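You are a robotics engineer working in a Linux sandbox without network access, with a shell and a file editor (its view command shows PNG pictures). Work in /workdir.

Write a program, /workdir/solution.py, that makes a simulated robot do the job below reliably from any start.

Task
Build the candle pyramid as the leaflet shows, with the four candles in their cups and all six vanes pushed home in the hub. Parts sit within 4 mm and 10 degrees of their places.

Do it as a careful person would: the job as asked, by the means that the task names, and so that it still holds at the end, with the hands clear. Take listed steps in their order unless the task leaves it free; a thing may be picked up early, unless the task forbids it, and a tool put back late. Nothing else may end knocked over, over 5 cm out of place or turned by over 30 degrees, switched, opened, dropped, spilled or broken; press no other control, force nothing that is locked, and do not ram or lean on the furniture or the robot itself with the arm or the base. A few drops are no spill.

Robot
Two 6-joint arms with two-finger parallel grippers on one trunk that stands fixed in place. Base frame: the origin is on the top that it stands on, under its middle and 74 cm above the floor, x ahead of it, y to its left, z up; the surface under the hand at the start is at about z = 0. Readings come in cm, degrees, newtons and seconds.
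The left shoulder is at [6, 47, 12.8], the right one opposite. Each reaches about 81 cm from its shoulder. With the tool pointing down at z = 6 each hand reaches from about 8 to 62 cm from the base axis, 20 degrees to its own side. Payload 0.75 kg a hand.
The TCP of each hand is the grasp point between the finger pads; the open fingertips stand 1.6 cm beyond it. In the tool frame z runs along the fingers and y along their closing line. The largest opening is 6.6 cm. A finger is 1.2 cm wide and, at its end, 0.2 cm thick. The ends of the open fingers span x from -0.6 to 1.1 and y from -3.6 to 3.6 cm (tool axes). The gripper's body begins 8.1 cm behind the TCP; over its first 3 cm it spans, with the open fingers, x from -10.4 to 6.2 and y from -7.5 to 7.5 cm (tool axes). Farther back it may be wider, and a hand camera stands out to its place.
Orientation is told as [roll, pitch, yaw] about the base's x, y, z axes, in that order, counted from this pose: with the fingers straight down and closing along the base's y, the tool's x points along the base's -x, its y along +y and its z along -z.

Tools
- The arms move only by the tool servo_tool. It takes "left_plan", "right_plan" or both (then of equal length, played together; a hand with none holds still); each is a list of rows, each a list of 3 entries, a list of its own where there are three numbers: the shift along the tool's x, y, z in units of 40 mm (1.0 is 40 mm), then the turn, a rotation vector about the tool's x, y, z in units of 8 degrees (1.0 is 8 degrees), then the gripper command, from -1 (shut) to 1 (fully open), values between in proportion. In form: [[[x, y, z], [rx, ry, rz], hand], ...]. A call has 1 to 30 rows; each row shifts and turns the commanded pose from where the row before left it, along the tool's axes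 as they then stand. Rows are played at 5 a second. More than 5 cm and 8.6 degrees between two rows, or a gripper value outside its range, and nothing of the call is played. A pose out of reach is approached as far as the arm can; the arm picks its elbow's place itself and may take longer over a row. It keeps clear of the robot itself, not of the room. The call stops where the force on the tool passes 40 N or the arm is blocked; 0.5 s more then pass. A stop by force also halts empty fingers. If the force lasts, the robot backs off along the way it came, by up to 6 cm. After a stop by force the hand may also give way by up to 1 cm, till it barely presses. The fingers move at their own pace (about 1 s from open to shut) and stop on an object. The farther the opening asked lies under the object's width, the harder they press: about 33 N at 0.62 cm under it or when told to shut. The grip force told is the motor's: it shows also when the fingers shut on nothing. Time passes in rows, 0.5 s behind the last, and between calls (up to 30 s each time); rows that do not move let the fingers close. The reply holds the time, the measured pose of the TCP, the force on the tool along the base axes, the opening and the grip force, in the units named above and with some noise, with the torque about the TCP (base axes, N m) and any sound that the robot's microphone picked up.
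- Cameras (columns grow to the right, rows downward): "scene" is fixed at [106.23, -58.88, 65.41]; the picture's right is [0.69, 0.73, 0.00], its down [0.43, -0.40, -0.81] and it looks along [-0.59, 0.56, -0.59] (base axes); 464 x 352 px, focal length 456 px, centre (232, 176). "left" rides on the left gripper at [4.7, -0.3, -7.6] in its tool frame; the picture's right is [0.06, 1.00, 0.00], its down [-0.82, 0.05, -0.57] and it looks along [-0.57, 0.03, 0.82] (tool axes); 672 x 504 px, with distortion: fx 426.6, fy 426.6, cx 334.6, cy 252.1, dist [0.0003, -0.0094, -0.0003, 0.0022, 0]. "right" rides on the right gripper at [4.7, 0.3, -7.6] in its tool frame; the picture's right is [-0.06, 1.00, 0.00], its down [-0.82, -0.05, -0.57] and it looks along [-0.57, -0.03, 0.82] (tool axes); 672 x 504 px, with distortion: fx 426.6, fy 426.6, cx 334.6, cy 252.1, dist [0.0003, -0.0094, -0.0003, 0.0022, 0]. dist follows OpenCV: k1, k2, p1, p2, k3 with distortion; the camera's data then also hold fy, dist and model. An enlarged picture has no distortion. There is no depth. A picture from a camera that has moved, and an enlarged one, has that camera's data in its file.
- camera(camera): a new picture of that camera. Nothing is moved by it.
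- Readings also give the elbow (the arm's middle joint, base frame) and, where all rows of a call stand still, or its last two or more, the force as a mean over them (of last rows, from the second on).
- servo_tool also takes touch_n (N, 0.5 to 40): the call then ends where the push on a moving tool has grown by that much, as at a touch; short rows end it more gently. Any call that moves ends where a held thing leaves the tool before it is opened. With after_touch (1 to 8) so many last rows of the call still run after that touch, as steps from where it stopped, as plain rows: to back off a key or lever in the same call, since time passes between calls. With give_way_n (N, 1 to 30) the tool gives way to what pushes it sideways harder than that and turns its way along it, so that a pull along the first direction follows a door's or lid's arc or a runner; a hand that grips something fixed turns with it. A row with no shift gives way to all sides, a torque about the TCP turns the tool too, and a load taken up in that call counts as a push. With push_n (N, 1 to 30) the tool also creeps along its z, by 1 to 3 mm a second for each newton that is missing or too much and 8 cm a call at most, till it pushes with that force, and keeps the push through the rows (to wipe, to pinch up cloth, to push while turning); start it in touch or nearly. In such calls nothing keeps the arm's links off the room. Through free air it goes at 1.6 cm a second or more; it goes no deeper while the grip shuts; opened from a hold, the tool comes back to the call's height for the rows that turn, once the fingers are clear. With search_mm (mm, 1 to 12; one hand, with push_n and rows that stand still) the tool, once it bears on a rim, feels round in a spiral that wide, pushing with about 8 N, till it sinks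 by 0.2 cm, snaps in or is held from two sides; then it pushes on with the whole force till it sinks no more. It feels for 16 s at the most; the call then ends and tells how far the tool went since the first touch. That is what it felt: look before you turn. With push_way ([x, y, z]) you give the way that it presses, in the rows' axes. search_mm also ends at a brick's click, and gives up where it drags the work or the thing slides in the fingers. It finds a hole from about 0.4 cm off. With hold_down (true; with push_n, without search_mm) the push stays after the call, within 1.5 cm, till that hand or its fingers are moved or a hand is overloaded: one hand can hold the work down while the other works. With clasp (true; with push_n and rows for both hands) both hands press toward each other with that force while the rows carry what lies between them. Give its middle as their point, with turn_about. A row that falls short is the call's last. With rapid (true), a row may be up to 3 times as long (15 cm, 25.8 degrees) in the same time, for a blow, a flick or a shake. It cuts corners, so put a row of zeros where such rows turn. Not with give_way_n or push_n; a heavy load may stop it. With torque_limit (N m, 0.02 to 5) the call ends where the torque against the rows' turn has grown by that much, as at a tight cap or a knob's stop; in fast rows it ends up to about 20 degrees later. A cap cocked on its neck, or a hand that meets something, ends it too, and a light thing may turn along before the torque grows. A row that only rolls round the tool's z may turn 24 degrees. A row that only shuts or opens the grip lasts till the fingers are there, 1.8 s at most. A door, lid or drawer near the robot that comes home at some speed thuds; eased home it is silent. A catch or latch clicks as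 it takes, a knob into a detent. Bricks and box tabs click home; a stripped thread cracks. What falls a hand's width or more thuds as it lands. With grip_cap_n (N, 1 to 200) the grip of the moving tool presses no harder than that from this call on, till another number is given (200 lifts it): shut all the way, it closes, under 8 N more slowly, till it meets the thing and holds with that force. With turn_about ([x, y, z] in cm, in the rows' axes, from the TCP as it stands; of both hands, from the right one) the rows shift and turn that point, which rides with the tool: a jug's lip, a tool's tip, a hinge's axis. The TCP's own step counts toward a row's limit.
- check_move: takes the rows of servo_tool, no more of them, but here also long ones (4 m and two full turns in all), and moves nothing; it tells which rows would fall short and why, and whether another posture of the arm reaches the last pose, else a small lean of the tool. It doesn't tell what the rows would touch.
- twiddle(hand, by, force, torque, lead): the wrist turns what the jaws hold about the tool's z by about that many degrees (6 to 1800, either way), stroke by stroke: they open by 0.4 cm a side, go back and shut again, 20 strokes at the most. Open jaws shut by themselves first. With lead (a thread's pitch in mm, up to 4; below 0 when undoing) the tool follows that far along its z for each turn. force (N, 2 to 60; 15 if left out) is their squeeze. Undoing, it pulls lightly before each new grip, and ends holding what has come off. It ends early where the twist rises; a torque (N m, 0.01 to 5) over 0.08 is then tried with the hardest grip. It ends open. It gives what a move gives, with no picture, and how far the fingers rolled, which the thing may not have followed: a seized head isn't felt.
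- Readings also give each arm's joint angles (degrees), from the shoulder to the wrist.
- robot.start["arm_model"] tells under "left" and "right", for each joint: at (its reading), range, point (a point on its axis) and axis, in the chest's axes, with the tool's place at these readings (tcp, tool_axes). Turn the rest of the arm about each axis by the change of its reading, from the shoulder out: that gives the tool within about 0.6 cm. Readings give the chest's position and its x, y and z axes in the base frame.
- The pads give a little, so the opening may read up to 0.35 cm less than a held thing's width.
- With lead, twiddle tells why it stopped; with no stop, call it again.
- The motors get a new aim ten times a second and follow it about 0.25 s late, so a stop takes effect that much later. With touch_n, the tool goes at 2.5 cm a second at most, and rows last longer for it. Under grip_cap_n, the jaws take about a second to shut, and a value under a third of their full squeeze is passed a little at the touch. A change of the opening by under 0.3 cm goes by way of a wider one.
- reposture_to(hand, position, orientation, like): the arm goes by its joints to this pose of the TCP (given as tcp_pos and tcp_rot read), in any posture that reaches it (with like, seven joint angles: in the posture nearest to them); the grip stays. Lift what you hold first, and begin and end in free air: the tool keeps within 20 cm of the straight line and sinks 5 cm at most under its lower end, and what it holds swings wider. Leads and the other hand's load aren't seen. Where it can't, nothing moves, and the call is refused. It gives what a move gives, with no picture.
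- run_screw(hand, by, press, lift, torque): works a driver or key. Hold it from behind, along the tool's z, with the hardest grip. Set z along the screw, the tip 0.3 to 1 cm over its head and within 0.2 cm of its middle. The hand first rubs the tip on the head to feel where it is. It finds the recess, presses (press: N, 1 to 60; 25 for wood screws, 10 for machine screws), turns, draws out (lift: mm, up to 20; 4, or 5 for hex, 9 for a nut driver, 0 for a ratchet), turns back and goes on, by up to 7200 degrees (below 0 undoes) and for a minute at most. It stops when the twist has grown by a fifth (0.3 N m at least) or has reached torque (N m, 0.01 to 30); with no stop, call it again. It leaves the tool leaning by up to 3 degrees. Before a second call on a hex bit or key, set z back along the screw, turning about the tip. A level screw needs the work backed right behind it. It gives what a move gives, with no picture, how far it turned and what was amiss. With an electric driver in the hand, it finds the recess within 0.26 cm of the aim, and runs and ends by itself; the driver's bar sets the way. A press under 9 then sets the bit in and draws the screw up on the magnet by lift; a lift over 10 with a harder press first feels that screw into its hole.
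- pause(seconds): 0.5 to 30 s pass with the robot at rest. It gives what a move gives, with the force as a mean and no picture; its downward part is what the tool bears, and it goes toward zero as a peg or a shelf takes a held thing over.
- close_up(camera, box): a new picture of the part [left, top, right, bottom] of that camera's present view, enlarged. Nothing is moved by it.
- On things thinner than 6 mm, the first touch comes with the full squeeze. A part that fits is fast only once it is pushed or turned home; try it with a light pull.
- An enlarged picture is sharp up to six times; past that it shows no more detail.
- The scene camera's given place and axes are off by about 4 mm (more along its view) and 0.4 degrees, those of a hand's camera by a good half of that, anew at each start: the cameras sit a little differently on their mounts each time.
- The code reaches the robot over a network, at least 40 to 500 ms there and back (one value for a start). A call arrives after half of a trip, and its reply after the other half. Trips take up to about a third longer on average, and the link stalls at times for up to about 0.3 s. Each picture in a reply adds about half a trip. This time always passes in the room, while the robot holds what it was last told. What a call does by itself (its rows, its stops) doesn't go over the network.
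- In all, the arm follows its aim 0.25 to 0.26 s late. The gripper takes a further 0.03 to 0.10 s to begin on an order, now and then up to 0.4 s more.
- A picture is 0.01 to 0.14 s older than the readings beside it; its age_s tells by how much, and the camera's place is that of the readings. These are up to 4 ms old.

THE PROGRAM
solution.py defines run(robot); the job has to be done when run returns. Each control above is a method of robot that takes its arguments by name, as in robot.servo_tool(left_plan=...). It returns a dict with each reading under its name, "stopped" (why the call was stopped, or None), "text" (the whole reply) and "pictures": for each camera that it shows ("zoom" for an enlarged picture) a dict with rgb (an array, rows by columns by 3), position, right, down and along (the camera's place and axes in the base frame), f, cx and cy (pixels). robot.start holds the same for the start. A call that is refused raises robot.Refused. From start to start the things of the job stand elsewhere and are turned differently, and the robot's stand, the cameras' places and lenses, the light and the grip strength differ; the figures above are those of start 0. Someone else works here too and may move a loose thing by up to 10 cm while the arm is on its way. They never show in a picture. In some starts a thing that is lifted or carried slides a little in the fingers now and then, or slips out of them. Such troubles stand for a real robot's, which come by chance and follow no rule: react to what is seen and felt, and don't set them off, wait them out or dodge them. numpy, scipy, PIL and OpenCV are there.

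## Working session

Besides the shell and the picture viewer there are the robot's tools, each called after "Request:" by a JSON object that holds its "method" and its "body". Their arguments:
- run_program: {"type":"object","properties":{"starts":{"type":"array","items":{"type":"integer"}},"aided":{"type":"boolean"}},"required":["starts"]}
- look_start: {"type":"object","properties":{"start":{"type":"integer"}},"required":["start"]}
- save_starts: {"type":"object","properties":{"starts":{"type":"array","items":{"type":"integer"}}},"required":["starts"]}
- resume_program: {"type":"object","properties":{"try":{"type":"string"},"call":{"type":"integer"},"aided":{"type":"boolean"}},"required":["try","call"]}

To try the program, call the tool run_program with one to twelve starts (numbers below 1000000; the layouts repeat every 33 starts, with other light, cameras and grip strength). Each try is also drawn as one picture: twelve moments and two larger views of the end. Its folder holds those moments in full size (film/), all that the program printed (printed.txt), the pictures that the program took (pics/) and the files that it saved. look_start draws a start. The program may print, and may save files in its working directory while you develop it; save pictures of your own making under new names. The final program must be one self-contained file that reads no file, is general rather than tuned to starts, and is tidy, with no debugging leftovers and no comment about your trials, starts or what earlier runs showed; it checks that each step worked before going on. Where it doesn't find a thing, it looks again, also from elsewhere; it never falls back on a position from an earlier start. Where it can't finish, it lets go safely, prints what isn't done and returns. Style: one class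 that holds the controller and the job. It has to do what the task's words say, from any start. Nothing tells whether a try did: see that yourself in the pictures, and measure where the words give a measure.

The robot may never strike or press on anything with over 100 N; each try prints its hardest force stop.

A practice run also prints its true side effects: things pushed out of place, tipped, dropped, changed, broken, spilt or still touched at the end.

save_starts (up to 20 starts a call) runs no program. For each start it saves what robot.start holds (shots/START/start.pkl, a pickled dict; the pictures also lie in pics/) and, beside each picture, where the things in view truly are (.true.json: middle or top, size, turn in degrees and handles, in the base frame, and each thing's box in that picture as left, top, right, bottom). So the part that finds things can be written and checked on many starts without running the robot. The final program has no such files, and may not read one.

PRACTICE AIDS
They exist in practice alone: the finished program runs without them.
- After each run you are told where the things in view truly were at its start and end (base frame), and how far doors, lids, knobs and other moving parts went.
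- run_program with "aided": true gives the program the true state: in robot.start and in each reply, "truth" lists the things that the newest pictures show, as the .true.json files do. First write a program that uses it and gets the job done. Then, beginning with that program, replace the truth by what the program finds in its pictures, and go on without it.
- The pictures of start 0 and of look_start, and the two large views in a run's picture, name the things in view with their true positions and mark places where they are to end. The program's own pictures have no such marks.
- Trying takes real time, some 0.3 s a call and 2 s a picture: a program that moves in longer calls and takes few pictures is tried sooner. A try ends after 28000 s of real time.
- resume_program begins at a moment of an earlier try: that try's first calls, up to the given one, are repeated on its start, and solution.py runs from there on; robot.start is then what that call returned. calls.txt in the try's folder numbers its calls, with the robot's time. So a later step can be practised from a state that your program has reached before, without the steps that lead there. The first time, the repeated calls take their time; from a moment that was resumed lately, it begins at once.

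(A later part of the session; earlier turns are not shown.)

```bash
cd /workdir && ls && wc -l src/*.py && cat build.sh
```

```text
__pycache__
build.sh
exp
m.png
m2.png
m_scene.png
mont.py
pics
resume.txt
runs
shots
solution.py
src
src_v1
src_v2
start0
tr.py
   247 src/a_geom.py
    88 src/a_kin.py
   319 src/a_parts.py
   193 src/b_view.py
   214 src/c_fit.py
   166 src/d_state.py
   277 src/e_look.py
   207 src/f_plan.py
   151 src/g_move.py
   130 src/h_find.py
   250 src/i_hand.py
   259 src/j_job.py
     8 src/z_run.py
  2509 total
#!/bin/bash
# build.sh RUNFILE : dev build
cd /workdir; (echo "import os; os.environ['OPENBLAS_NUM_THREADS']='1'"; cat src/[a-y]_*.py exp/dev.py $1) > solution.py; python3 -m py_compile solution.py && echo built
```

```bash
cd /workdir && cat src/j_job.py
```

```text
    # ------------------------------------------------------------ the job

    def start_up(self):
        """Finds the parts, and learns from the hands' cameras how far off the arms' readings are."""
        for arm in self.arms:
            self.park(arm)
        self.survey()
        for arm, near in product(self.arms, (False, True)):
            if near:
                self.observe(arm, [], self.middle(self.foot if self.foot.known else self.board)[None], [self.foot])
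            view = self.picture(arm.camera)
            self.track(view, arm.camera, arm.hand)
            known = [body for body in self.parts if body.known]
            result = known and self.try_fit(view, arm.camera, self.board, known)
            LOG('group', result and (round(result.score, 2), round(norm(result.z), 1)))
            if result and result.score > .45:
                self.take_fit(result)
                for body in known:
                    self.track(view, arm.camera, body)
        self.find_missing(scene=False)
        if not self.foot.known:
            raise Trouble('the foot is not to be found')
        self.plan_seats()

    def seat(self, sort, local, stages, turns=np.eye(4)[None], tips=((0, 0, 0),), parent=None):
        """A place for a part. Its stages tell how far short of it the part meets each opening, and whose that is."""
        return Record(kind=sort, parent=parent or self.foot, local=local, stages=stages, turns=turns, part=None,
                      tips=np.array(tips, float), way=EX if sort is VANE else EZ)

    def plan_seats(self):
        """The seats in the leaflet's order."""
        foot, hub, posts = [self.foot], [self.hub], self.of_kind(POST)
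        turntable, yoke = self.of_kind(TURNTABLE), self.of_kind(YOKE)

        def far_first(places):
            return sorted(places, key=lambda T: -norm(carry(self.place(self.foot), T[:3, 3]) - self.right.shoulder))

        self.seats = [
            self.seat(TURNTABLE, shift(z=1.6), [(1, foot)], spins(10)),
            *[self.seat(POST, T, [(TENON, foot)], spins(10)) for T in far_first([shift(x, 0, 1.72) for x in (-POST_X, POST_X)])],
            self.seat(YOKE, shift(z=14.1), [(TENON, posts)], spins(180), [(-POST_X, 0, 0), (POST_X, 0, 0)]),
            self.seat(SHAFT, shift(z=1.6), [(13.7, yoke), (4.4, turntable)], spins(10)),
            *[self.seat(CANDLE, T, [(1.3, foot)], spins(6)) for T in far_first([shift(x, y, 1.7) for x, y in CUPS])],
            self.seat(HUB, shift(z=HUB_HEIGHT), [(HUB_BORE, yoke)], spins(10)),
            *[self.seat(VANE, T, [(TENON, hub)], tips=[(-TENON, 0, 0)], parent=self.hub) for T in SOCKETS]]

    def open_seats(self):
        """The seat that is next; of the vanes' seats, any may be."""
        seats = [seat for seat in self.seats if not seat.part]
        return seats if seats and seats[0].kind is VANE else seats[:1]

    def seated(self):
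        return [seat.part for seat in self.seats if seat.part]

    def loose(self, sort):
        return [body for body in self.of_kind(sort) if body.known and not body.seat]

    def source(self, body, extra=(), skews=(0,)):
        """The station at which a part lies now; one that is stuck in a seat has to leave it the way it came."""
        seat = body.stuck_in
        if seat:
            way = self.way_out(seat) * (seat.stages[0][0] + 1.5)
            return self.station(body, body, body.kind.alike, way, without=[seat.parent], extra=extra)
        self.settle(body)
        station = self.station(body, body, body.kind.alike, (0, 0, 3), extra=extra, skews=SKEWS if body.kind is YOKE else skews)
        station.costs = np.abs(station.skews) / (8 if self.ground_under(carry(body.local, body.model.middle)) else 4)
        return station

    def goal(self, body, seats, without=(), extra=()):
        """The station of some seats. A part had best be turned as the leaflet draws it, the hub as suits the vanes."""
        choices = [(seat, T) for seat in seats for T in seat.turns]
        homes = {seat: self.home(seat) @ shift(.3 * (seat.kind is VANE)) for seat in seats}
        poses = np.array([homes[seat] @ T for seat, T in choices])
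        yaws, costs = np.array([heading(T[:3, 0]) for T in poses]), 0.
        if body.kind in (TURNTABLE, POST):
            off = np.abs(wrap(yaws - heading(self.place(self.foot)[:3, 0]), 90 if body.kind is POST else 180))
            costs = np.minimum(off, 15) / (5 if body.kind is POST else 10)
        elif body.kind is HUB and self.wished is not None:
            costs = np.abs(wrap(yaws - self.wished, 60)) / 8
        ways = [homes[seat][:3, :3] @ seat.way * (seat.stages[0][0] + 1.5) for seat, _ in choices]
        station = self.station(body, None, poses, ways, costs, without, extra)
        station.seats = choices
        return station

    def plan_direct(self, bodies, seats, limit, **options):
        """The best move that brings one of some parts straight to one of some seats."""
        best = None
        for body in sorted(bodies, key=lambda body: (body.failures, abs(self.middle(body)[1]))):
            plan = self.plan_carry(self.source(body), self.goal(body, seats, **options), limit - 1.5 * body.failures)
            if plan:
                best, limit = plan, plan.cost + 1.5 * body.failures - .5
        return best

    def plan_move(self, bodies, seats, **options):
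        """The best move toward some seats: straight there, or to a place where a part can be gripped better."""
        plan = self.plan_direct(bodies, seats, 14., **options)
        body = plan.start.body if plan else min(bodies, key=lambda body: body.failures)
        limit = plan.cost + 1.5 * body.failures - DETOUR * (1 + body.relays) if plan else 22.
        goal = self.goal(body, seats, **options)
        plan = self.plan_relay(self.source(body), self.rests(body), [goal], limit) or plan or self.plan_detour(body, goal)
        if not plan:
            body.failures += 1
            raise Trouble(f'no hand can bring the {body.name} to its seat')
        LOG('plan', plan.start.body.name, plan.arm.name, plan.cost, 'direct' if plan.goal.seats else 'relay')
        return plan

    def plan_vane(self):
        """The best move of a vane if the hub could be turned at will; notes the heading that its socket should have."""
        seats = [self.seat(VANE, shift(z=HUB_HEIGHT) @ T @ SOCKETS[0], [(TENON, [])]) for T in spins(10)]
        plan = self.plan_move(self.loose(VANE), seats, without=[self.hub, *self.rotor()])
        last = plan if plan.goal.seats else plan.then
        self.wished = heading(last.goal.poses[last.last][:3, 0])
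        return plan

    def frame_costs(self, sort, local):
        """The costs of getting at the seats of a kind once the earlier parts stand, if the foot had this pose."""
        body, seats = self.of_kind(sort)[0], [seat for seat in self.seats if seat.kind is sort]
        lying_now, self.foot.local = self.foot.local, local
        goals = [self.goal(body, [seat], extra=self.earlier(sort)) for seat in seats]
        self.foot.local = lying_now
        places = [shift(x, y) @ lying(sort.model, turn(EZ, yaw)) @ T
                  for x, y, yaw in product((-10, 0), (-20, 0, 20), range(0, 180, 30)) for T in sort.alike[:2]]
        anywhere = self.station(body, self.board, np.array(places), (0, 0, 3), without=self.parts)
        plans = [self.plan_carry(anywhere if sort is YOKE else goal, goal, 20.) for goal in goals]
        return max(plan.cost if plan else 20. for plan in plans)

    def set_foot(self):
        """Draws the foot a little nearer if the hands would not get the yoke onto the posts, and turns it a little
        if the frame would bar the way to a cup."""
        foot, others = self.foot, self.obstacles([self.foot, self.board, *self.arms])
        rim = outline_points(FOOT.model)
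        nearer = [foot.local] + [T for T in (shift(-way) @ foot.local for way in (1.5, 3, 4.5))
                                 if distances(others, carry(self.place(self.board) @ T, rim)).min() > .5]
        T = next((T for T in nearer if self.frame_costs(YOKE, T) < 2.2), nearer[-1])
        if self.frame_costs(CANDLE, T) > 7:
            T = T @ spin(EZ, min((-20, -14, -8, 8, 14, 20),
                                 key=lambda angle: max(self.frame_costs(CANDLE, T @ spin(EZ, angle)), 4) + abs(angle) / 5))
        if T is not foot.local and foot.relays < 3:
            LOG('foot turn', offset(foot.local, T))
            foot.relays += 1
            if not self.drag(foot, T, 200):
                return
            self.loosen(foot, self.slack(foot))
            self.check(foot, views=2)
        self.prepared.append(FOOT)

    def earlier(self, sort):
        """The models and poses of the parts that are seated before those of a kind."""
        return [(seat.kind.model, self.home(seat)) for seat in takewhile(lambda seat: seat.kind is not sort, self.seats)]

    def prepare(self, sort):
        """Brings a part within easy reach, if the growing pyramid would bar the way to it."""
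        earlier = self.earlier(sort)
        for body in self.loose(sort):
            goal = self.goal(body, [self.seats[len(earlier)]], extra=earlier)
            late = self.plan_carry(self.source(body, earlier), goal, 14.)
            limit = late.cost - DETOUR * (1 + body.relays) if late else 22.
            plan = self.plan_relay(self.source(body), self.rests(body, earlier), [goal], limit)
            plan = plan if plan or late else self.plan_detour(body, goal, earlier)
            LOG('prepare', sort.name, late and late.cost, plan and (plan.arm.name, round(plan.cost, 1), plan.then.arm.name, round(plan.then.cost, 1)))
            if plan and body.relays < 3 and body.failures < 4:
                return self.carry_out(plan)
        self.prepared.append(sort)

    def carry_out(self, plan):
        """Makes a planned move. False if the part turns out to lie elsewhere."""
        arm, body = plan.arm, plan.start.body
        body.failures += 1
        if not self.take(plan):
            body.failures -= .7
            return False
        if plan.goal.seats:
            self.place_held(arm, plan.goal)
        else:
            self.put_down(arm, [plan.goal])
            body.relays += 1
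        body.failures, body.shunned = 0, []
        return True

    def place_held(self, arm, goal):
        """Seats the part in a hand and checks it; puts it down if this grip has not served."""
        body, k = arm.held, self.best_place(arm, goal)
        arm.tries += 1
        if k is None or arm.tries > 2:
            return self.put_down(arm)
        seat, turned = goal.seats[k]
        seat.local = seat.local @ turned
        self.insert(arm, seat)
        last = all(other.part for other in self.seats if other.kind is seat.kind)
        self.review(self.seated() if last else [member for member in seat.stages[0][1] if member.seat] + [body])

    def advance(self):
        """Does the next thing that the job needs."""
        seats = self.open_seats()
        sort, bodies = seats[0].kind, self.loose(seats[0].kind)
        for arm in self.arms:
            if arm.held:
                return self.place_held(arm, self.goal(arm.held, seats)) if arm.held.kind is sort else self.put_down(arm)
        if not bodies or not self.foot.known:
            raise Trouble(f'the {sort.name if self.foot.known else FOOT.name} is not to be found')
        for body, seat in product(bodies, seats):
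            if self.misfit(body, seat) < 1 and not body.stuck_in:
                seat.part, body.seat = body, seat
                return self.attach(body, seat.parent)
        for early in (FOOT, YOKE, HUB):
            if early not in self.prepared:
                return self.set_foot() if early is FOOT else self.prepare(early)
        if sort is HUB and self.loose(VANE):
            self.plan_vane()
        plan = self.plan_vane() if sort is VANE else self.plan_move(bodies, seats)
        if sort is VANE and plan.goal.seats:
            plan = self.plan_direct(bodies, seats, plan.cost + 1.5 * plan.start.body.failures + 2.5)
        if plan:
            self.carry_out(plan)
        elif self.rotor():
            angles = [wrap(self.wished - heading(self.home(seat)[:3, 0])) for seat in seats]
            self.turn_rotor(float(np.clip(min(angles, key=abs), -70, 70)))
        else:
            self.unseat(self.hub)

    def build(self):
        """Works till every seat is filled, or till nothing has come of many tries."""
        most, setbacks, steps, troubled = 0, 0, 0, False
        while setbacks < 8 and steps < 16:
            steps += 1
            try:
                if not self.seats:
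                    self.start_up()
                elif troubled:
                    self.census()
                elif self.open_seats():
                    self.advance()
                elif norm(self.lean()) > .3 and self.straightened < 3:
                    self.straighten()
                else:
                    return
                troubled = False
            except (Trouble, self.robot.Refused) as trouble:
                LOG('TROUBLE', trouble)
                setbacks, troubled, self.last_trouble = setbacks + 1, True, trouble
            filled = len(self.seated())
            if filled > most:
                most, setbacks, steps = filled, 0, 0
            LOG_STEP(self)

    def finish(self):
        """Frees the hands, takes them clear and tells what is not done."""
        for arm, action in product(self.arms, (self.put_down, self.park)):
            try:
                if arm.held or action == self.park:
                    action(arm)
            except (Trouble, self.robot.Refused) as trouble:
                print(f'The {arm.name} hand is not clear: {trouble}.')
        undone = [seat.kind.name for seat in self.seats if not seat.part or self.misfit(seat.part, seat) > 1.1]
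        if undone or not self.seats:
            print(f'Not done: {", ".join(undone) or "everything"}. Last trouble: {self.last_trouble}.')
        else:
            print('The pyramid is built.')
```

```bash
cd /workdir && cat src/d_state.py src/e_look.py
```

```text
# ---------------------------------------------------------------- the controller and the job

PLAY = spread(.04, .15)  # what the model of an arm leaves unexplained
BACK_OFF = 4.5  # from how far the open hand comes straight at a part
DETOUR = 4.  # the cost of putting a part down and taking it again
SKEWS = [0] + [sign * angle for angle in (10, 18, 26, 33, 40, 47) for sign in (-1, 1)]  # of the fingers to a part
LIFTS = np.array([(0, -7, 3, 0, 4, 0), (0, -16, 6, 0, 10, 0), (0, -30, 12, 0, 15, 0), (0, -35, 35, 0, 0, 0)])


class Trouble(Exception):
    """A step did not work."""


class PyramidBuilder:
    """Keeps track of every body with a Kalman filter, plans and makes the moves, and does the job's steps.

    The bodies form a tree. Each has a pose in its parent's axes and six errors in the filter: shift and turn in
    its own axes, or, for an arm, the offsets of its joint readings."""

    def __init__(self, robot):
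        self.robot, self.random = robot, np.random.default_rng(0)
        self.bodies, self.doubt = [], np.zeros((0, 0))
        self.scene = self.add_camera('scene', None, np.eye(4), spread((.3, .3, .6), .4))
        self.left, self.right = self.arms = [self.add_arm(name, side) for name, side in (('left', 1), ('right', -1))]
        self.board = self.add_body('board', None, shift(54), spread((3, 5, .03), (.03, .03, 1.5)), board_model())
        self.stand = self.add_body('stand', None, shift(30.5), spread((2, 4, .1), (.2, 1, 4)), stand_model())
        self.parts = []
        for sort in KINDS:
            for _ in range(sort.count):
                self.parts.append(self.add_body(sort.name, self.board, np.eye(4), PLAY, sort.model, sort))
        self.foot, self.hub = (self.of_kind(sort)[0] for sort in (FOOT, HUB))
        self.seats, self.refuted, self.prepared, self.wished = [], [], [], None
        self.straightened, self.last_trouble = 0, None
        self.read(robot.start)

    # ------------------------------------------------------------ where everything is

    def add_body(self, name, parent, local, doubt, model=None, sort=None):
        size = len(self.doubt)
        body = Record(name=name, parent=parent, local=local, model=model, kind=sort, known=sort is None, arm=None,
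                      seat=None, stuck_in=None, finder=None, failures=0, relays=0, shunned=[],
                      columns=slice(size, size + 6))
        self.bodies.append(body)
        self.doubt = np.pad(self.doubt, (0, 6))
        self.doubt[size:, size:] = doubt
        return body

    def add_camera(self, name, parent, carrier, doubt):
        picture = self.robot.start['pictures'][name]
        camera = self.add_body(name, parent, inverse(carrier) @ picture_pose(picture), doubt)
        camera.lens = make_view(picture)
        return camera

    def add_arm(self, name, side):
        start = self.robot.start
        arm = Record(name=name, side=side, offsets=np.zeros(6), q=read_joints(start, name), opening=6.6,
                     held=None, release=WIDEST, bias=np.zeros(6), adrift=True,
                     shoulder=np.add(start['chest position'], start['arm_model'][name]['point'][1]))
        arm.base = self.add_body('base', None, np.eye(4), spread(.3, .4))
        arm.flange = self.add_body('flange', arm.base, np.eye(4), np.diag(np.radians([1.5, 1, 1, 3, 3, 4]) ** 2))
        arm.flange.arm = arm
        arm.hand = self.add_body('hand', arm.flange, np.eye(4), PLAY)
        arm.camera = self.add_camera(name, arm.hand, read_pose(start, name), spread((.15, .15, .5), .25))
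        return arm

    def of_kind(self, sort):
        return [body for body in self.parts if body.kind is sort]

    def place(self, body):
        """A body's pose in the base frame."""
        return np.eye(4) if body is None else self.place(body.parent) @ body.local

    def relative(self, body, other):
        """A body's pose in another's axes."""
        return inverse(self.place(other)) @ self.place(body)

    def rates(self, body):
        """How a body moves in the base frame with each of the filter's errors."""
        rates = np.zeros((6, len(self.doubt)))
        while body is not None:
            arm = body.arm
            own = joint_twists(joint_frames(arm.shoulder, arm.q + arm.offsets)) if arm else twists(body.local)
            rates[:, body.columns] = twists(self.place(body.parent)) @ own
            body = body.parent
        return rates

    def relative_rates(self, body, other):
        return twists(inverse(self.place(body))) @ (self.rates(body) - self.rates(other))

    def spot_rates(self, body, other, spot):
        """How a body moves against another at a spot, in the base frame."""
        return np.c_[np.eye(3), -cross(spot, np.eye(3)).T] @ (self.rates(body) - self.rates(other))

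    def put(self, body, parent, local, doubt):
        """Forgets what was known of a body, and takes it to be here."""
        body.parent, body.local, body.known = parent, local, True
        self.doubt[body.columns] = self.doubt[:, body.columns] = 0
        self.doubt[body.columns, body.columns] = doubt

    def attach(self, body, parent):
        """From now on a body moves with this parent."""
        change = np.eye(len(self.doubt))
        change[body.columns] = self.relative_rates(body, parent)
        self.doubt = change @ self.doubt @ change.T
        body.local, body.parent = self.relative(body, parent), parent

    def loosen(self, body, doubt):
        self.doubt[body.columns, body.columns] += doubt

    def correct(self, gain, step, certainty):
        """Takes in a measurement that is told in units of its own prior spread."""
        self.doubt -= gain @ (np.eye(len(step)) - np.linalg.inv(np.eye(len(step)) + certainty)) @ gain.T
        self.doubt = (self.doubt + self.doubt.T) / 2
        errors = gain @ step
        for body in self.bodies:
            if body.arm:
                body.arm.offsets += np.degrees(errors[body.columns])
                body.local = tool_pose(body.arm.shoulder, body.arm.q + body.arm.offsets)
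            else:
                body.local = body.local @ nudge(errors[body.columns])

    def assume(self, rates, miss, noise):
        """Takes in that something which changes at these rates with the filter's errors is off by miss."""
        root = np.sqrt(rates @ self.doubt @ rates)
        self.correct((self.doubt @ rates / root)[:, None], np.array([miss * root / (root ** 2 + noise ** 2)]),
                     np.array([[(root / noise) ** 2]]))

    def read(self, reply):
        """Takes in a reply's readings. The tool's pose is told more finely than the joints, so both are used."""
        self.reply = reply
        for arm in self.arms:
            q = read_joints(reply, arm.name)
            frames = joint_frames(arm.shoulder, q)
            weights = np.r_[np.full(3, 100.), np.full(3, 1300.)]
            rates = weights[:, None] * (twists(inverse(frames[-1])) @ joint_twists(frames))
            misses = weights * offset(frames[-1], read_pose(reply, arm.name))
            self.set_joints(arm, q + np.degrees(np.linalg.solve(rates.T @ rates + 1700. ** 2 * np.eye(6), rates.T @ misses)))
            arm.gap = max(round(float(reply[arm.name + '_finger_gap']), 2), 0.)
            arm.hand.model = fingers_model(arm.gap)
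        return reply

    def set_joints(self, arm, q):
        """Puts an arm into a posture; what was learnt of its play fades with the change."""
        kept, columns = np.exp(-norm(q - arm.q) / 25), arm.hand.columns
        self.doubt[columns] *= kept
        self.doubt[:, columns] *= kept
        self.loosen(arm.hand, PLAY * (1 - kept ** 2))
        arm.hand.local = nudge(kept * offset(np.eye(4), arm.hand.local))
        arm.q, arm.flange.local = q, tool_pose(arm.shoulder, q + arm.offsets)

    def arm_solids(self, arm, q=None):
        """An arm's links and gripper as they are, or in another posture."""
        frames = [arm.base.local @ T for T in joint_frames(arm.shoulder, (arm.q if q is None else q) + arm.offsets)]
        return [(UPPER_ARM_MODEL, frames[1]), (FOREARM_MODEL, frames[3]),
                (gripper_model(round(arm.gap, 1)), frames[6] @ arm.hand.local)]

    def other(self, arm):
        return self.left if arm is self.right else self.right

    def solids(self, without=()):
        """The models and poses of all that is known, but for some bodies or arms."""
        things = [body for body in [self.board, self.stand] + self.parts if body.known and body not in without]
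        return ([(body.model, self.place(body)) for body in things]
                + [solid for arm in self.arms if arm not in without for solid in self.arm_solids(arm)])

    # ------------------------------------------------------------ looking

    def picture(self, camera, points=None):
        """A new view, enlarged round some points where that shows them better."""
        lens, zoom = camera.lens, 1
        if points is not None:
            points = carry(inverse(self.place(camera)), points)
            pixels = project(lens, points)
            low, high = np.clip((pixels.min(0), pixels.max(0)), 0, lens.size)
            zoom = min(6., (lens.size / (high - low + 1)).min(), FINEST * np.median(points[:, 2]) / lens.f)
        if zoom > 1.3:
            half = lens.size / zoom / 2
            middle = np.clip((low + high) / 2, half, lens.size - half)
            reply = self.robot.close_up(camera=camera.name, box=np.r_[middle - half, middle + half].tolist())
        else:
            reply = self.robot.camera(camera=camera.name)
        view = make_view(reply['pictures']['zoom' if zoom > 1.3 else camera.name])
        self.find_cast(view, camera)
        return view

    def find_cast(self, view, camera):
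        """Tells a picture's colour cast from the board."""
        eye = inverse(self.place(camera))
        grid = np.stack(np.meshgrid(np.arange(-15, 16, 1.5), np.arange(-39, 40, 1.5), BOARD_TOP + .05), -1).reshape(-1, 3)
        points = carry(eye @ self.place(self.board), grid)
        points = points[inside(view, project(view, points)) & (points[:, 2] > 3)]
        points = points[::len(points) // 200 + 1]
        if len(points) > 30:
            points = points[~hidden(points, gather_slices([(model, eye @ T) for model, T in self.solids()]))]
        if len(points) > 30:
            columns, rows = project(view, points).astype(int).T
            camera.lens.cast = np.median(tints(cv2.blur(view.rgb, (3, 3))[rows, columns]), 1) - BOARD_TINTS
        view.cast = camera.lens.cast

    def panorama(self):
        """The scene camera's view, put together from enlarged pictures where it shows the work place."""
        wide, zoom = self.picture(self.scene), 3
        view = enlarged(wide, zoom)
        grid = np.stack(np.meshgrid(np.arange(-24, 23, 2), np.arange(-46, 47, 2), (0, 6)), -1).reshape(-1, 3)
        pixels = project(wide, carry(self.relative(self.board, self.scene), grid))
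        tile = wide.size / (zoom + 1)
        for corner in tile * [(i, j) for i in range(zoom + 1) for j in range(zoom + 1)]:
            if ((pixels > corner) & (pixels < corner + tile)).all(1).sum() > 8:
                reply = self.robot.close_up(camera='scene', box=np.r_[corner, corner + tile].tolist())
                paste(view, make_view(reply['pictures']['zoom']))
        return view

    def hiders(self, camera, model, without):
        """A function that gives the slices that may hide a model, for each pose of it in the camera's axes."""
        eye = inverse(self.place(camera))
        others = [(other, eye @ T) for other, T in self.solids(without)]
        spheres = np.array([carry(T, other.middle) for other, T in others]), np.array([m.radius for m, _ in others])

        def slices(T):
            middle = carry(T, model.middle)
            along = np.clip(spheres[0] @ unit(middle), 0, norm(middle))
            near = norm(spheres[0] - along[:, None] * unit(middle), axis=1) < spheres[1] + model.radius
            return gather_slices([(model, T)] + [solid for solid, close in zip(others, near) if close])
        return slices

    def try_fit(self, view, camera, body, group=None, slack=0.):
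        """Fits a body to a view, within what the filter and some slack leave open; take_fit accepts the result.

        With a group of bodies, these are fitted in its stead, as one thing that goes with it."""
        model = joined([(member.model, self.relative(member, body)) for member in group]) if group else body.model
        rates, T = self.relative_rates(body, camera), self.relative(body, camera)
        slices = self.hiders(camera, model, (group or [body]) + [arm for arm in self.arms if body is arm.hand])
        edges = edge_points(view, model, T, slices(T), 80)
        if edges is None:
            return None
        doubt = self.doubt.copy()
        doubt[body.columns, body.columns] += slack
        root = np.linalg.cholesky(rates @ doubt @ rates.T + fit_noise(view, edges.local, T) * (60 if group else 1))
        result = fit(view, model, T, root, slices, self.random)
        if result:
            result.body, result.slack, result.gain = body, slack, np.linalg.solve(root, rates @ doubt).T
        return result

    def take_fit(self, result):
        self.loosen(result.body, result.slack)
        self.correct(result.gain, result.z, result.certainty)

    def slack(self, body):
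        """How a part may have moved unnoticed: in the fingers, in its seat, or on what it lies on."""
        if body.parent.name == 'hand':
            frame, doubt = inverse(body.local) @ shift(.3, 0, 1), spread((.3, .06, .3), (2, 6, 2))
        elif body.seat:
            frame, doubt = inverse(self.place(body)) @ self.home(body.seat), spread((.2, .2, .12), (2.5, 2.5, 8))
        else:
            frame = inverse(self.place(body)) @ shift(*carry(self.place(body), body.model.middle))
            doubt = spread((.4, .4, .08), (1.5, 1.5, 4))
        return twists(frame) @ doubt @ twists(frame).T

    def stir(self, body, share):
        """Allows for a share of a part's slack since it was last seen. One that stands in a seat stays down in it."""
        self.loosen(body, share * self.slack(body))
        if body.seat and body.kind is not VANE:
            miss = carry(self.home(body.seat), body.model.middle) - self.middle(body)
            self.assume(self.spot_rates(body, self.foot, self.middle(body))[2], miss[2], .08)

    def track(self, view, camera, body):
        """Follows a body in a view, with more and more slack if it fits badly where it should be.

        True: seen; False: not there; None: this view cannot tell."""
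        best = self.try_fit(view, camera, body)
        if best is None or best.length < 2.5 or (best.share < .3 and best.sway > 8):
            return None
        for scale in (.15, 1, 6) if body.kind and best.share > .25 and best.length > 5 else ():
            if best.score < .82 or norm(best.z) > 4:
                result = self.try_fit(view, camera, body, slack=scale * self.slack(body))
                gained = result and result.score - best.score + .03 * max(norm(best.z) - 3, 0)
                if result and result.length > .75 * best.length and result.score > .7 and gained > .07:
                    taken = body.parent is self.board and self.overlaps(body, self.relative(camera, self.board) @ result.pose)
                    best = best if taken else result
        if best.score < .64:
            return False if best.share > .3 else None
        self.take_fit(best)
        return True

    def look(self, camera, bodies, points=None):
        """Takes a picture of some bodies, or of these points of them, and follows them in it."""
        if points is None:
            points = np.concatenate([carry(self.place(body), body.model.corners) for body in bodies])
        view = self.picture(camera, np.concatenate([points + way for way in (*np.eye(3), *-np.eye(3))]))
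        return [self.track(view, camera, body) for body in bodies]

    def overlaps(self, body, T):
        """Whether a part with this pose in the board's axes would be where a known one is."""
        dots = carry(self.place(self.board) @ T, body.model.dots[::4])
        return any((distances(boxes([(other.model, self.place(other))]), dots) < .7).mean() > .4
                   for other in self.parts if other.known and other is not body)

    def ground_under(self, points):
        """The height of the table, the board or the foot under points that are given in the board's axes."""
        on_foot = self.foot.known & (norm(points[..., :2] - self.foot.local[:2, 3], axis=-1) < FOOT_RADIUS)
        return np.where(on_foot, BOARD_TOP + FOOT_TOP, BOARD_TOP * (np.abs(points[..., :2]) < (16.5, 41)).all(-1))

    def unexplained(self, view, camera, sort, region):
        """Lines of sight (board's axes) to patches in a kind's colour that no known thing accounts for."""
        board = self.relative(self.board, camera)
        corners = carry(board, region)
        distance = np.median(np.maximum(corners[:, 2], 10))
        part = window(view, project(view, corners), 0, min(1, 7 * distance / view.f))
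        if part is None:
            return []
        spots = colour_spots(part, sort.material, sort.mark_size * part.f / distance)
        eye, rays = inverse(board)[:3, 3], sight_lines(part, spots) @ board[:3, :3]
        spots = eye + rays * ((BOARD_TOP + 1.5 - eye[2]) / np.minimum(rays[:, 2], -.05))[:, None]
        wanted = ((spots[:, :2] > region.min(0)[:2]) & (spots[:, :2] < region.max(0)[:2])).all(1)
        known = [(FITTINGS_MODEL if body is self.foot and self.seats and sort.material != DARK else body.model,
                  self.relative(body, camera)) for body in self.parts + [self.stand] if body.known]
        wanted[wanted] = ~hidden(carry(board, spots + 2.5 * rays)[wanted], gather_slices(known))
        return unit(distinct(spots[wanted], 1, sort.mark_size, 24) - eye) if wanted.any() else []

    def guesses(self, view, camera, sort, ray, tumbled):
        """The best rough poses (board's axes) of a part whose mark is on a line of sight, with their scores."""
        board = self.relative(self.board, camera)
        eye = inverse(board)[:3, 3]
        spot = carry(board, eye + ray * (BOARD_TOP + 1.5 - eye[2]) / ray[2])
        scale = min(1., 11 * spot[2] / view.f)
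        part = window(view, project(view, spot[None]), (2 * sort.model.radius + 2) * view.f / spot[2], scale)
        if part is None:
            return []

        def rate(rotations):
            poses = [T for R in rotations for T in resting_poses(sort, eye, ray, R, self.ground_under)]
            rated = sorted([(*rough_score(part, sort.model, board @ T), T[2, 3]) for T in poses], key=lambda row: -row[0])
            return [(score, at_height(inverse(board) @ T, eye, height)) for score, T, height in rated[:16]]

        if not tumbled:
            step = np.clip(110 / sort.model.radius, 12, 20)
            return rate([turn(EZ, a) @ R for R in sort.rests for a in np.arange(0, sort.period, step)])[:4]
        rotations = [turn(EZ, a) @ turn(EY, np.degrees(np.arccos(b))) @ turn(EZ, c)
                     for a, b, c in self.random.uniform((0, -1, 0), (360, 1, 360), (2000, 3))]
        rated = rate([R for R in rotations if can_lie(sort.model, R)][:500])
        for count, angle in ((16, 13), (8, 7)):
            rated = rate([turn(self.random.normal(size=3), angle * (k > 0)) @ T[:3, :3]
                          for _, T in rated[:count] for k in range(16)])
        return rated[:4]

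    def try_place(self, view, camera, body, T, free, wide=False):
        """Fits a part from a rough pose in the board's axes, flat on what it lies on or free to tilt."""
        doubt = spread((.7, .7, .15), (13, 13, 10)) if free else spread((.6, .6, .03), (.3, .3, 7))
        if wide:
            along = T[:2, :3] @ np.cov(body.model.corners.T) @ T[:2, :3].T
            doubt[:2, :2] += .12 * along
        axes = twists(inverse(T) @ shift(*carry(T, body.model.middle)))
        self.put(body, self.board, T, axes @ doubt @ axes.T)
        result = self.try_fit(view, camera, body)
        body.known = False
        if result and result.share > .25 and can_lie(body.model, self.relative(camera, self.board) @ result.pose):
            eye = self.relative(camera, self.board)
            result.place, result.free = eye @ result.pose, free or abs(T[2, :3]).max() < .99
            if free:
                result.place[:3, 3] = grounded(body.model, result.place, eye[:3, 3], self.ground_under)
            else:
                yaw = np.degrees(rotation_vector(result.place @ inverse(T))[2])
                result.place = at_height(pose(turn(EZ, yaw) @ T[:3, :3], result.place[:3, 3]), eye[:3, 3], T[2, 3])
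            return result

    def polish(self, view, camera, body, T, free):
        """Fits a part again and again from a rough pose, in the end free to tilt if that fits clearly better."""
        best = self.try_place(view, camera, body, T, free, wide=True)
        for free in (free, True, True, True):
            if not best or best.score < .42:
                break
            result = self.try_place(view, camera, body, best.place, free)
            if result and result.score > best.score + (.05 if free and not best.free else -.01):
                best = result
            elif free:
                break
        return best

    def doubt_level(self, body, camera):
        """Near the board's rim, one camera cannot tell how high a part lies, and so how far away."""
        if np.ptp(self.ground_under(carry(body.local, body.model.middle) + 3 * np.r_[np.eye(3), -np.eye(3)])):
            sight = np.r_[unit(self.relative(camera, body)[:3, 3] - body.model.middle), 0, 0, 0]
            self.loosen(body, np.outer(sight, sight))

    def settle(self, body):
        """Lifts a loose part out of the level ground that it seems to reach into."""
        points = carry(body.local, body.model.corners)
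        levels = self.ground_under(points)
        sunk = levels[0] - points[:, 2].min()
        if sunk > .1 and not np.ptp(levels):
            body.local = shift(z=sunk) @ body.local
            self.loosen(body, spread(sunk, 0))

    def adopt(self, view, camera, sort, results, least):
        """Takes the best fits that do not overlap for missing parts of a kind."""
        for result in sorted(filter(None, results), key=lambda result: -result.score):
            body = next(iter(self.missing(sort)), None)
            refuted = any(was is sort and by is camera and norm(carry(result.place, sort.model.middle) - place) < 2
                          for was, by, place in self.refuted)
            if body and result.score > (.88 if refuted else least) and not self.overlaps(body, result.place):
                result = self.try_place(view, camera, body, result.place, result.free)
                if result and result.score > least - .06:
                    body.known, body.finder = True, camera
                    self.take_fit(result)
                    self.doubt_level(body, camera)
                    LOG(body.name, 'adopt', result.free, round(result.score, 2)) if result.free or result.score < .84 else 0

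    def missing(self, sort):
        return [body for body in self.of_kind(sort) if not body.known]

    def search(self, view, camera, sort, region, thorough=True):
        """Looks for the missing parts of a kind in a region that is given in the board's axes."""
        results = []
        for tumbled, least in ((False, .8), (True, .68))[:1 + thorough]:
            missing = self.missing(sort)
            if missing:
                rays = self.unexplained(view, camera, sort, region)[:6 if tumbled else None]
                guesses = [guess for ray in rays for guess in self.guesses(view, camera, sort, ray, tumbled)]
                guesses = sorted(guesses, key=lambda guess: -guess[0])[:3 * len(missing) + 6]
                results += [self.polish(view, camera, missing[0], T, tumbled) for _, T in guesses]
                self.adopt(view, camera, sort, results, least)

    def survey(self):
        """Finds the board, the leaflet's stand and the parts in the scene camera's pictures."""
        view = self.panorama()
        small = window(view, np.array([(0, 0), view.size]), 0, .5)
        stores = joined([(sort.model, T) for sort in KINDS for T in STORES.get(sort.name, [])])
        for body, model in ((self.board, stores), (self.board, self.board.model), (self.stand, self.stand.model)):
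            kept, body.model = body.model, model
            result = self.try_fit(view if model is stores else small, self.scene, body)
            body.model = kept
            if result:
                self.take_fit(result)
                self.loosen(body, spread((.3, .3, 0), (0, 0, .3)))
        self.find_cast(view, self.scene)
        for sort in KINDS:
            results = [self.try_place(view, self.scene, self.missing(sort)[0], T, False) for T in STORES.get(sort.name, [])]
            self.adopt(view, self.scene, sort, results, .58)
        for thorough in (False, True):
            for sort in KINDS:
                self.search(view, self.scene, sort, WORK_PLACE, thorough)
```

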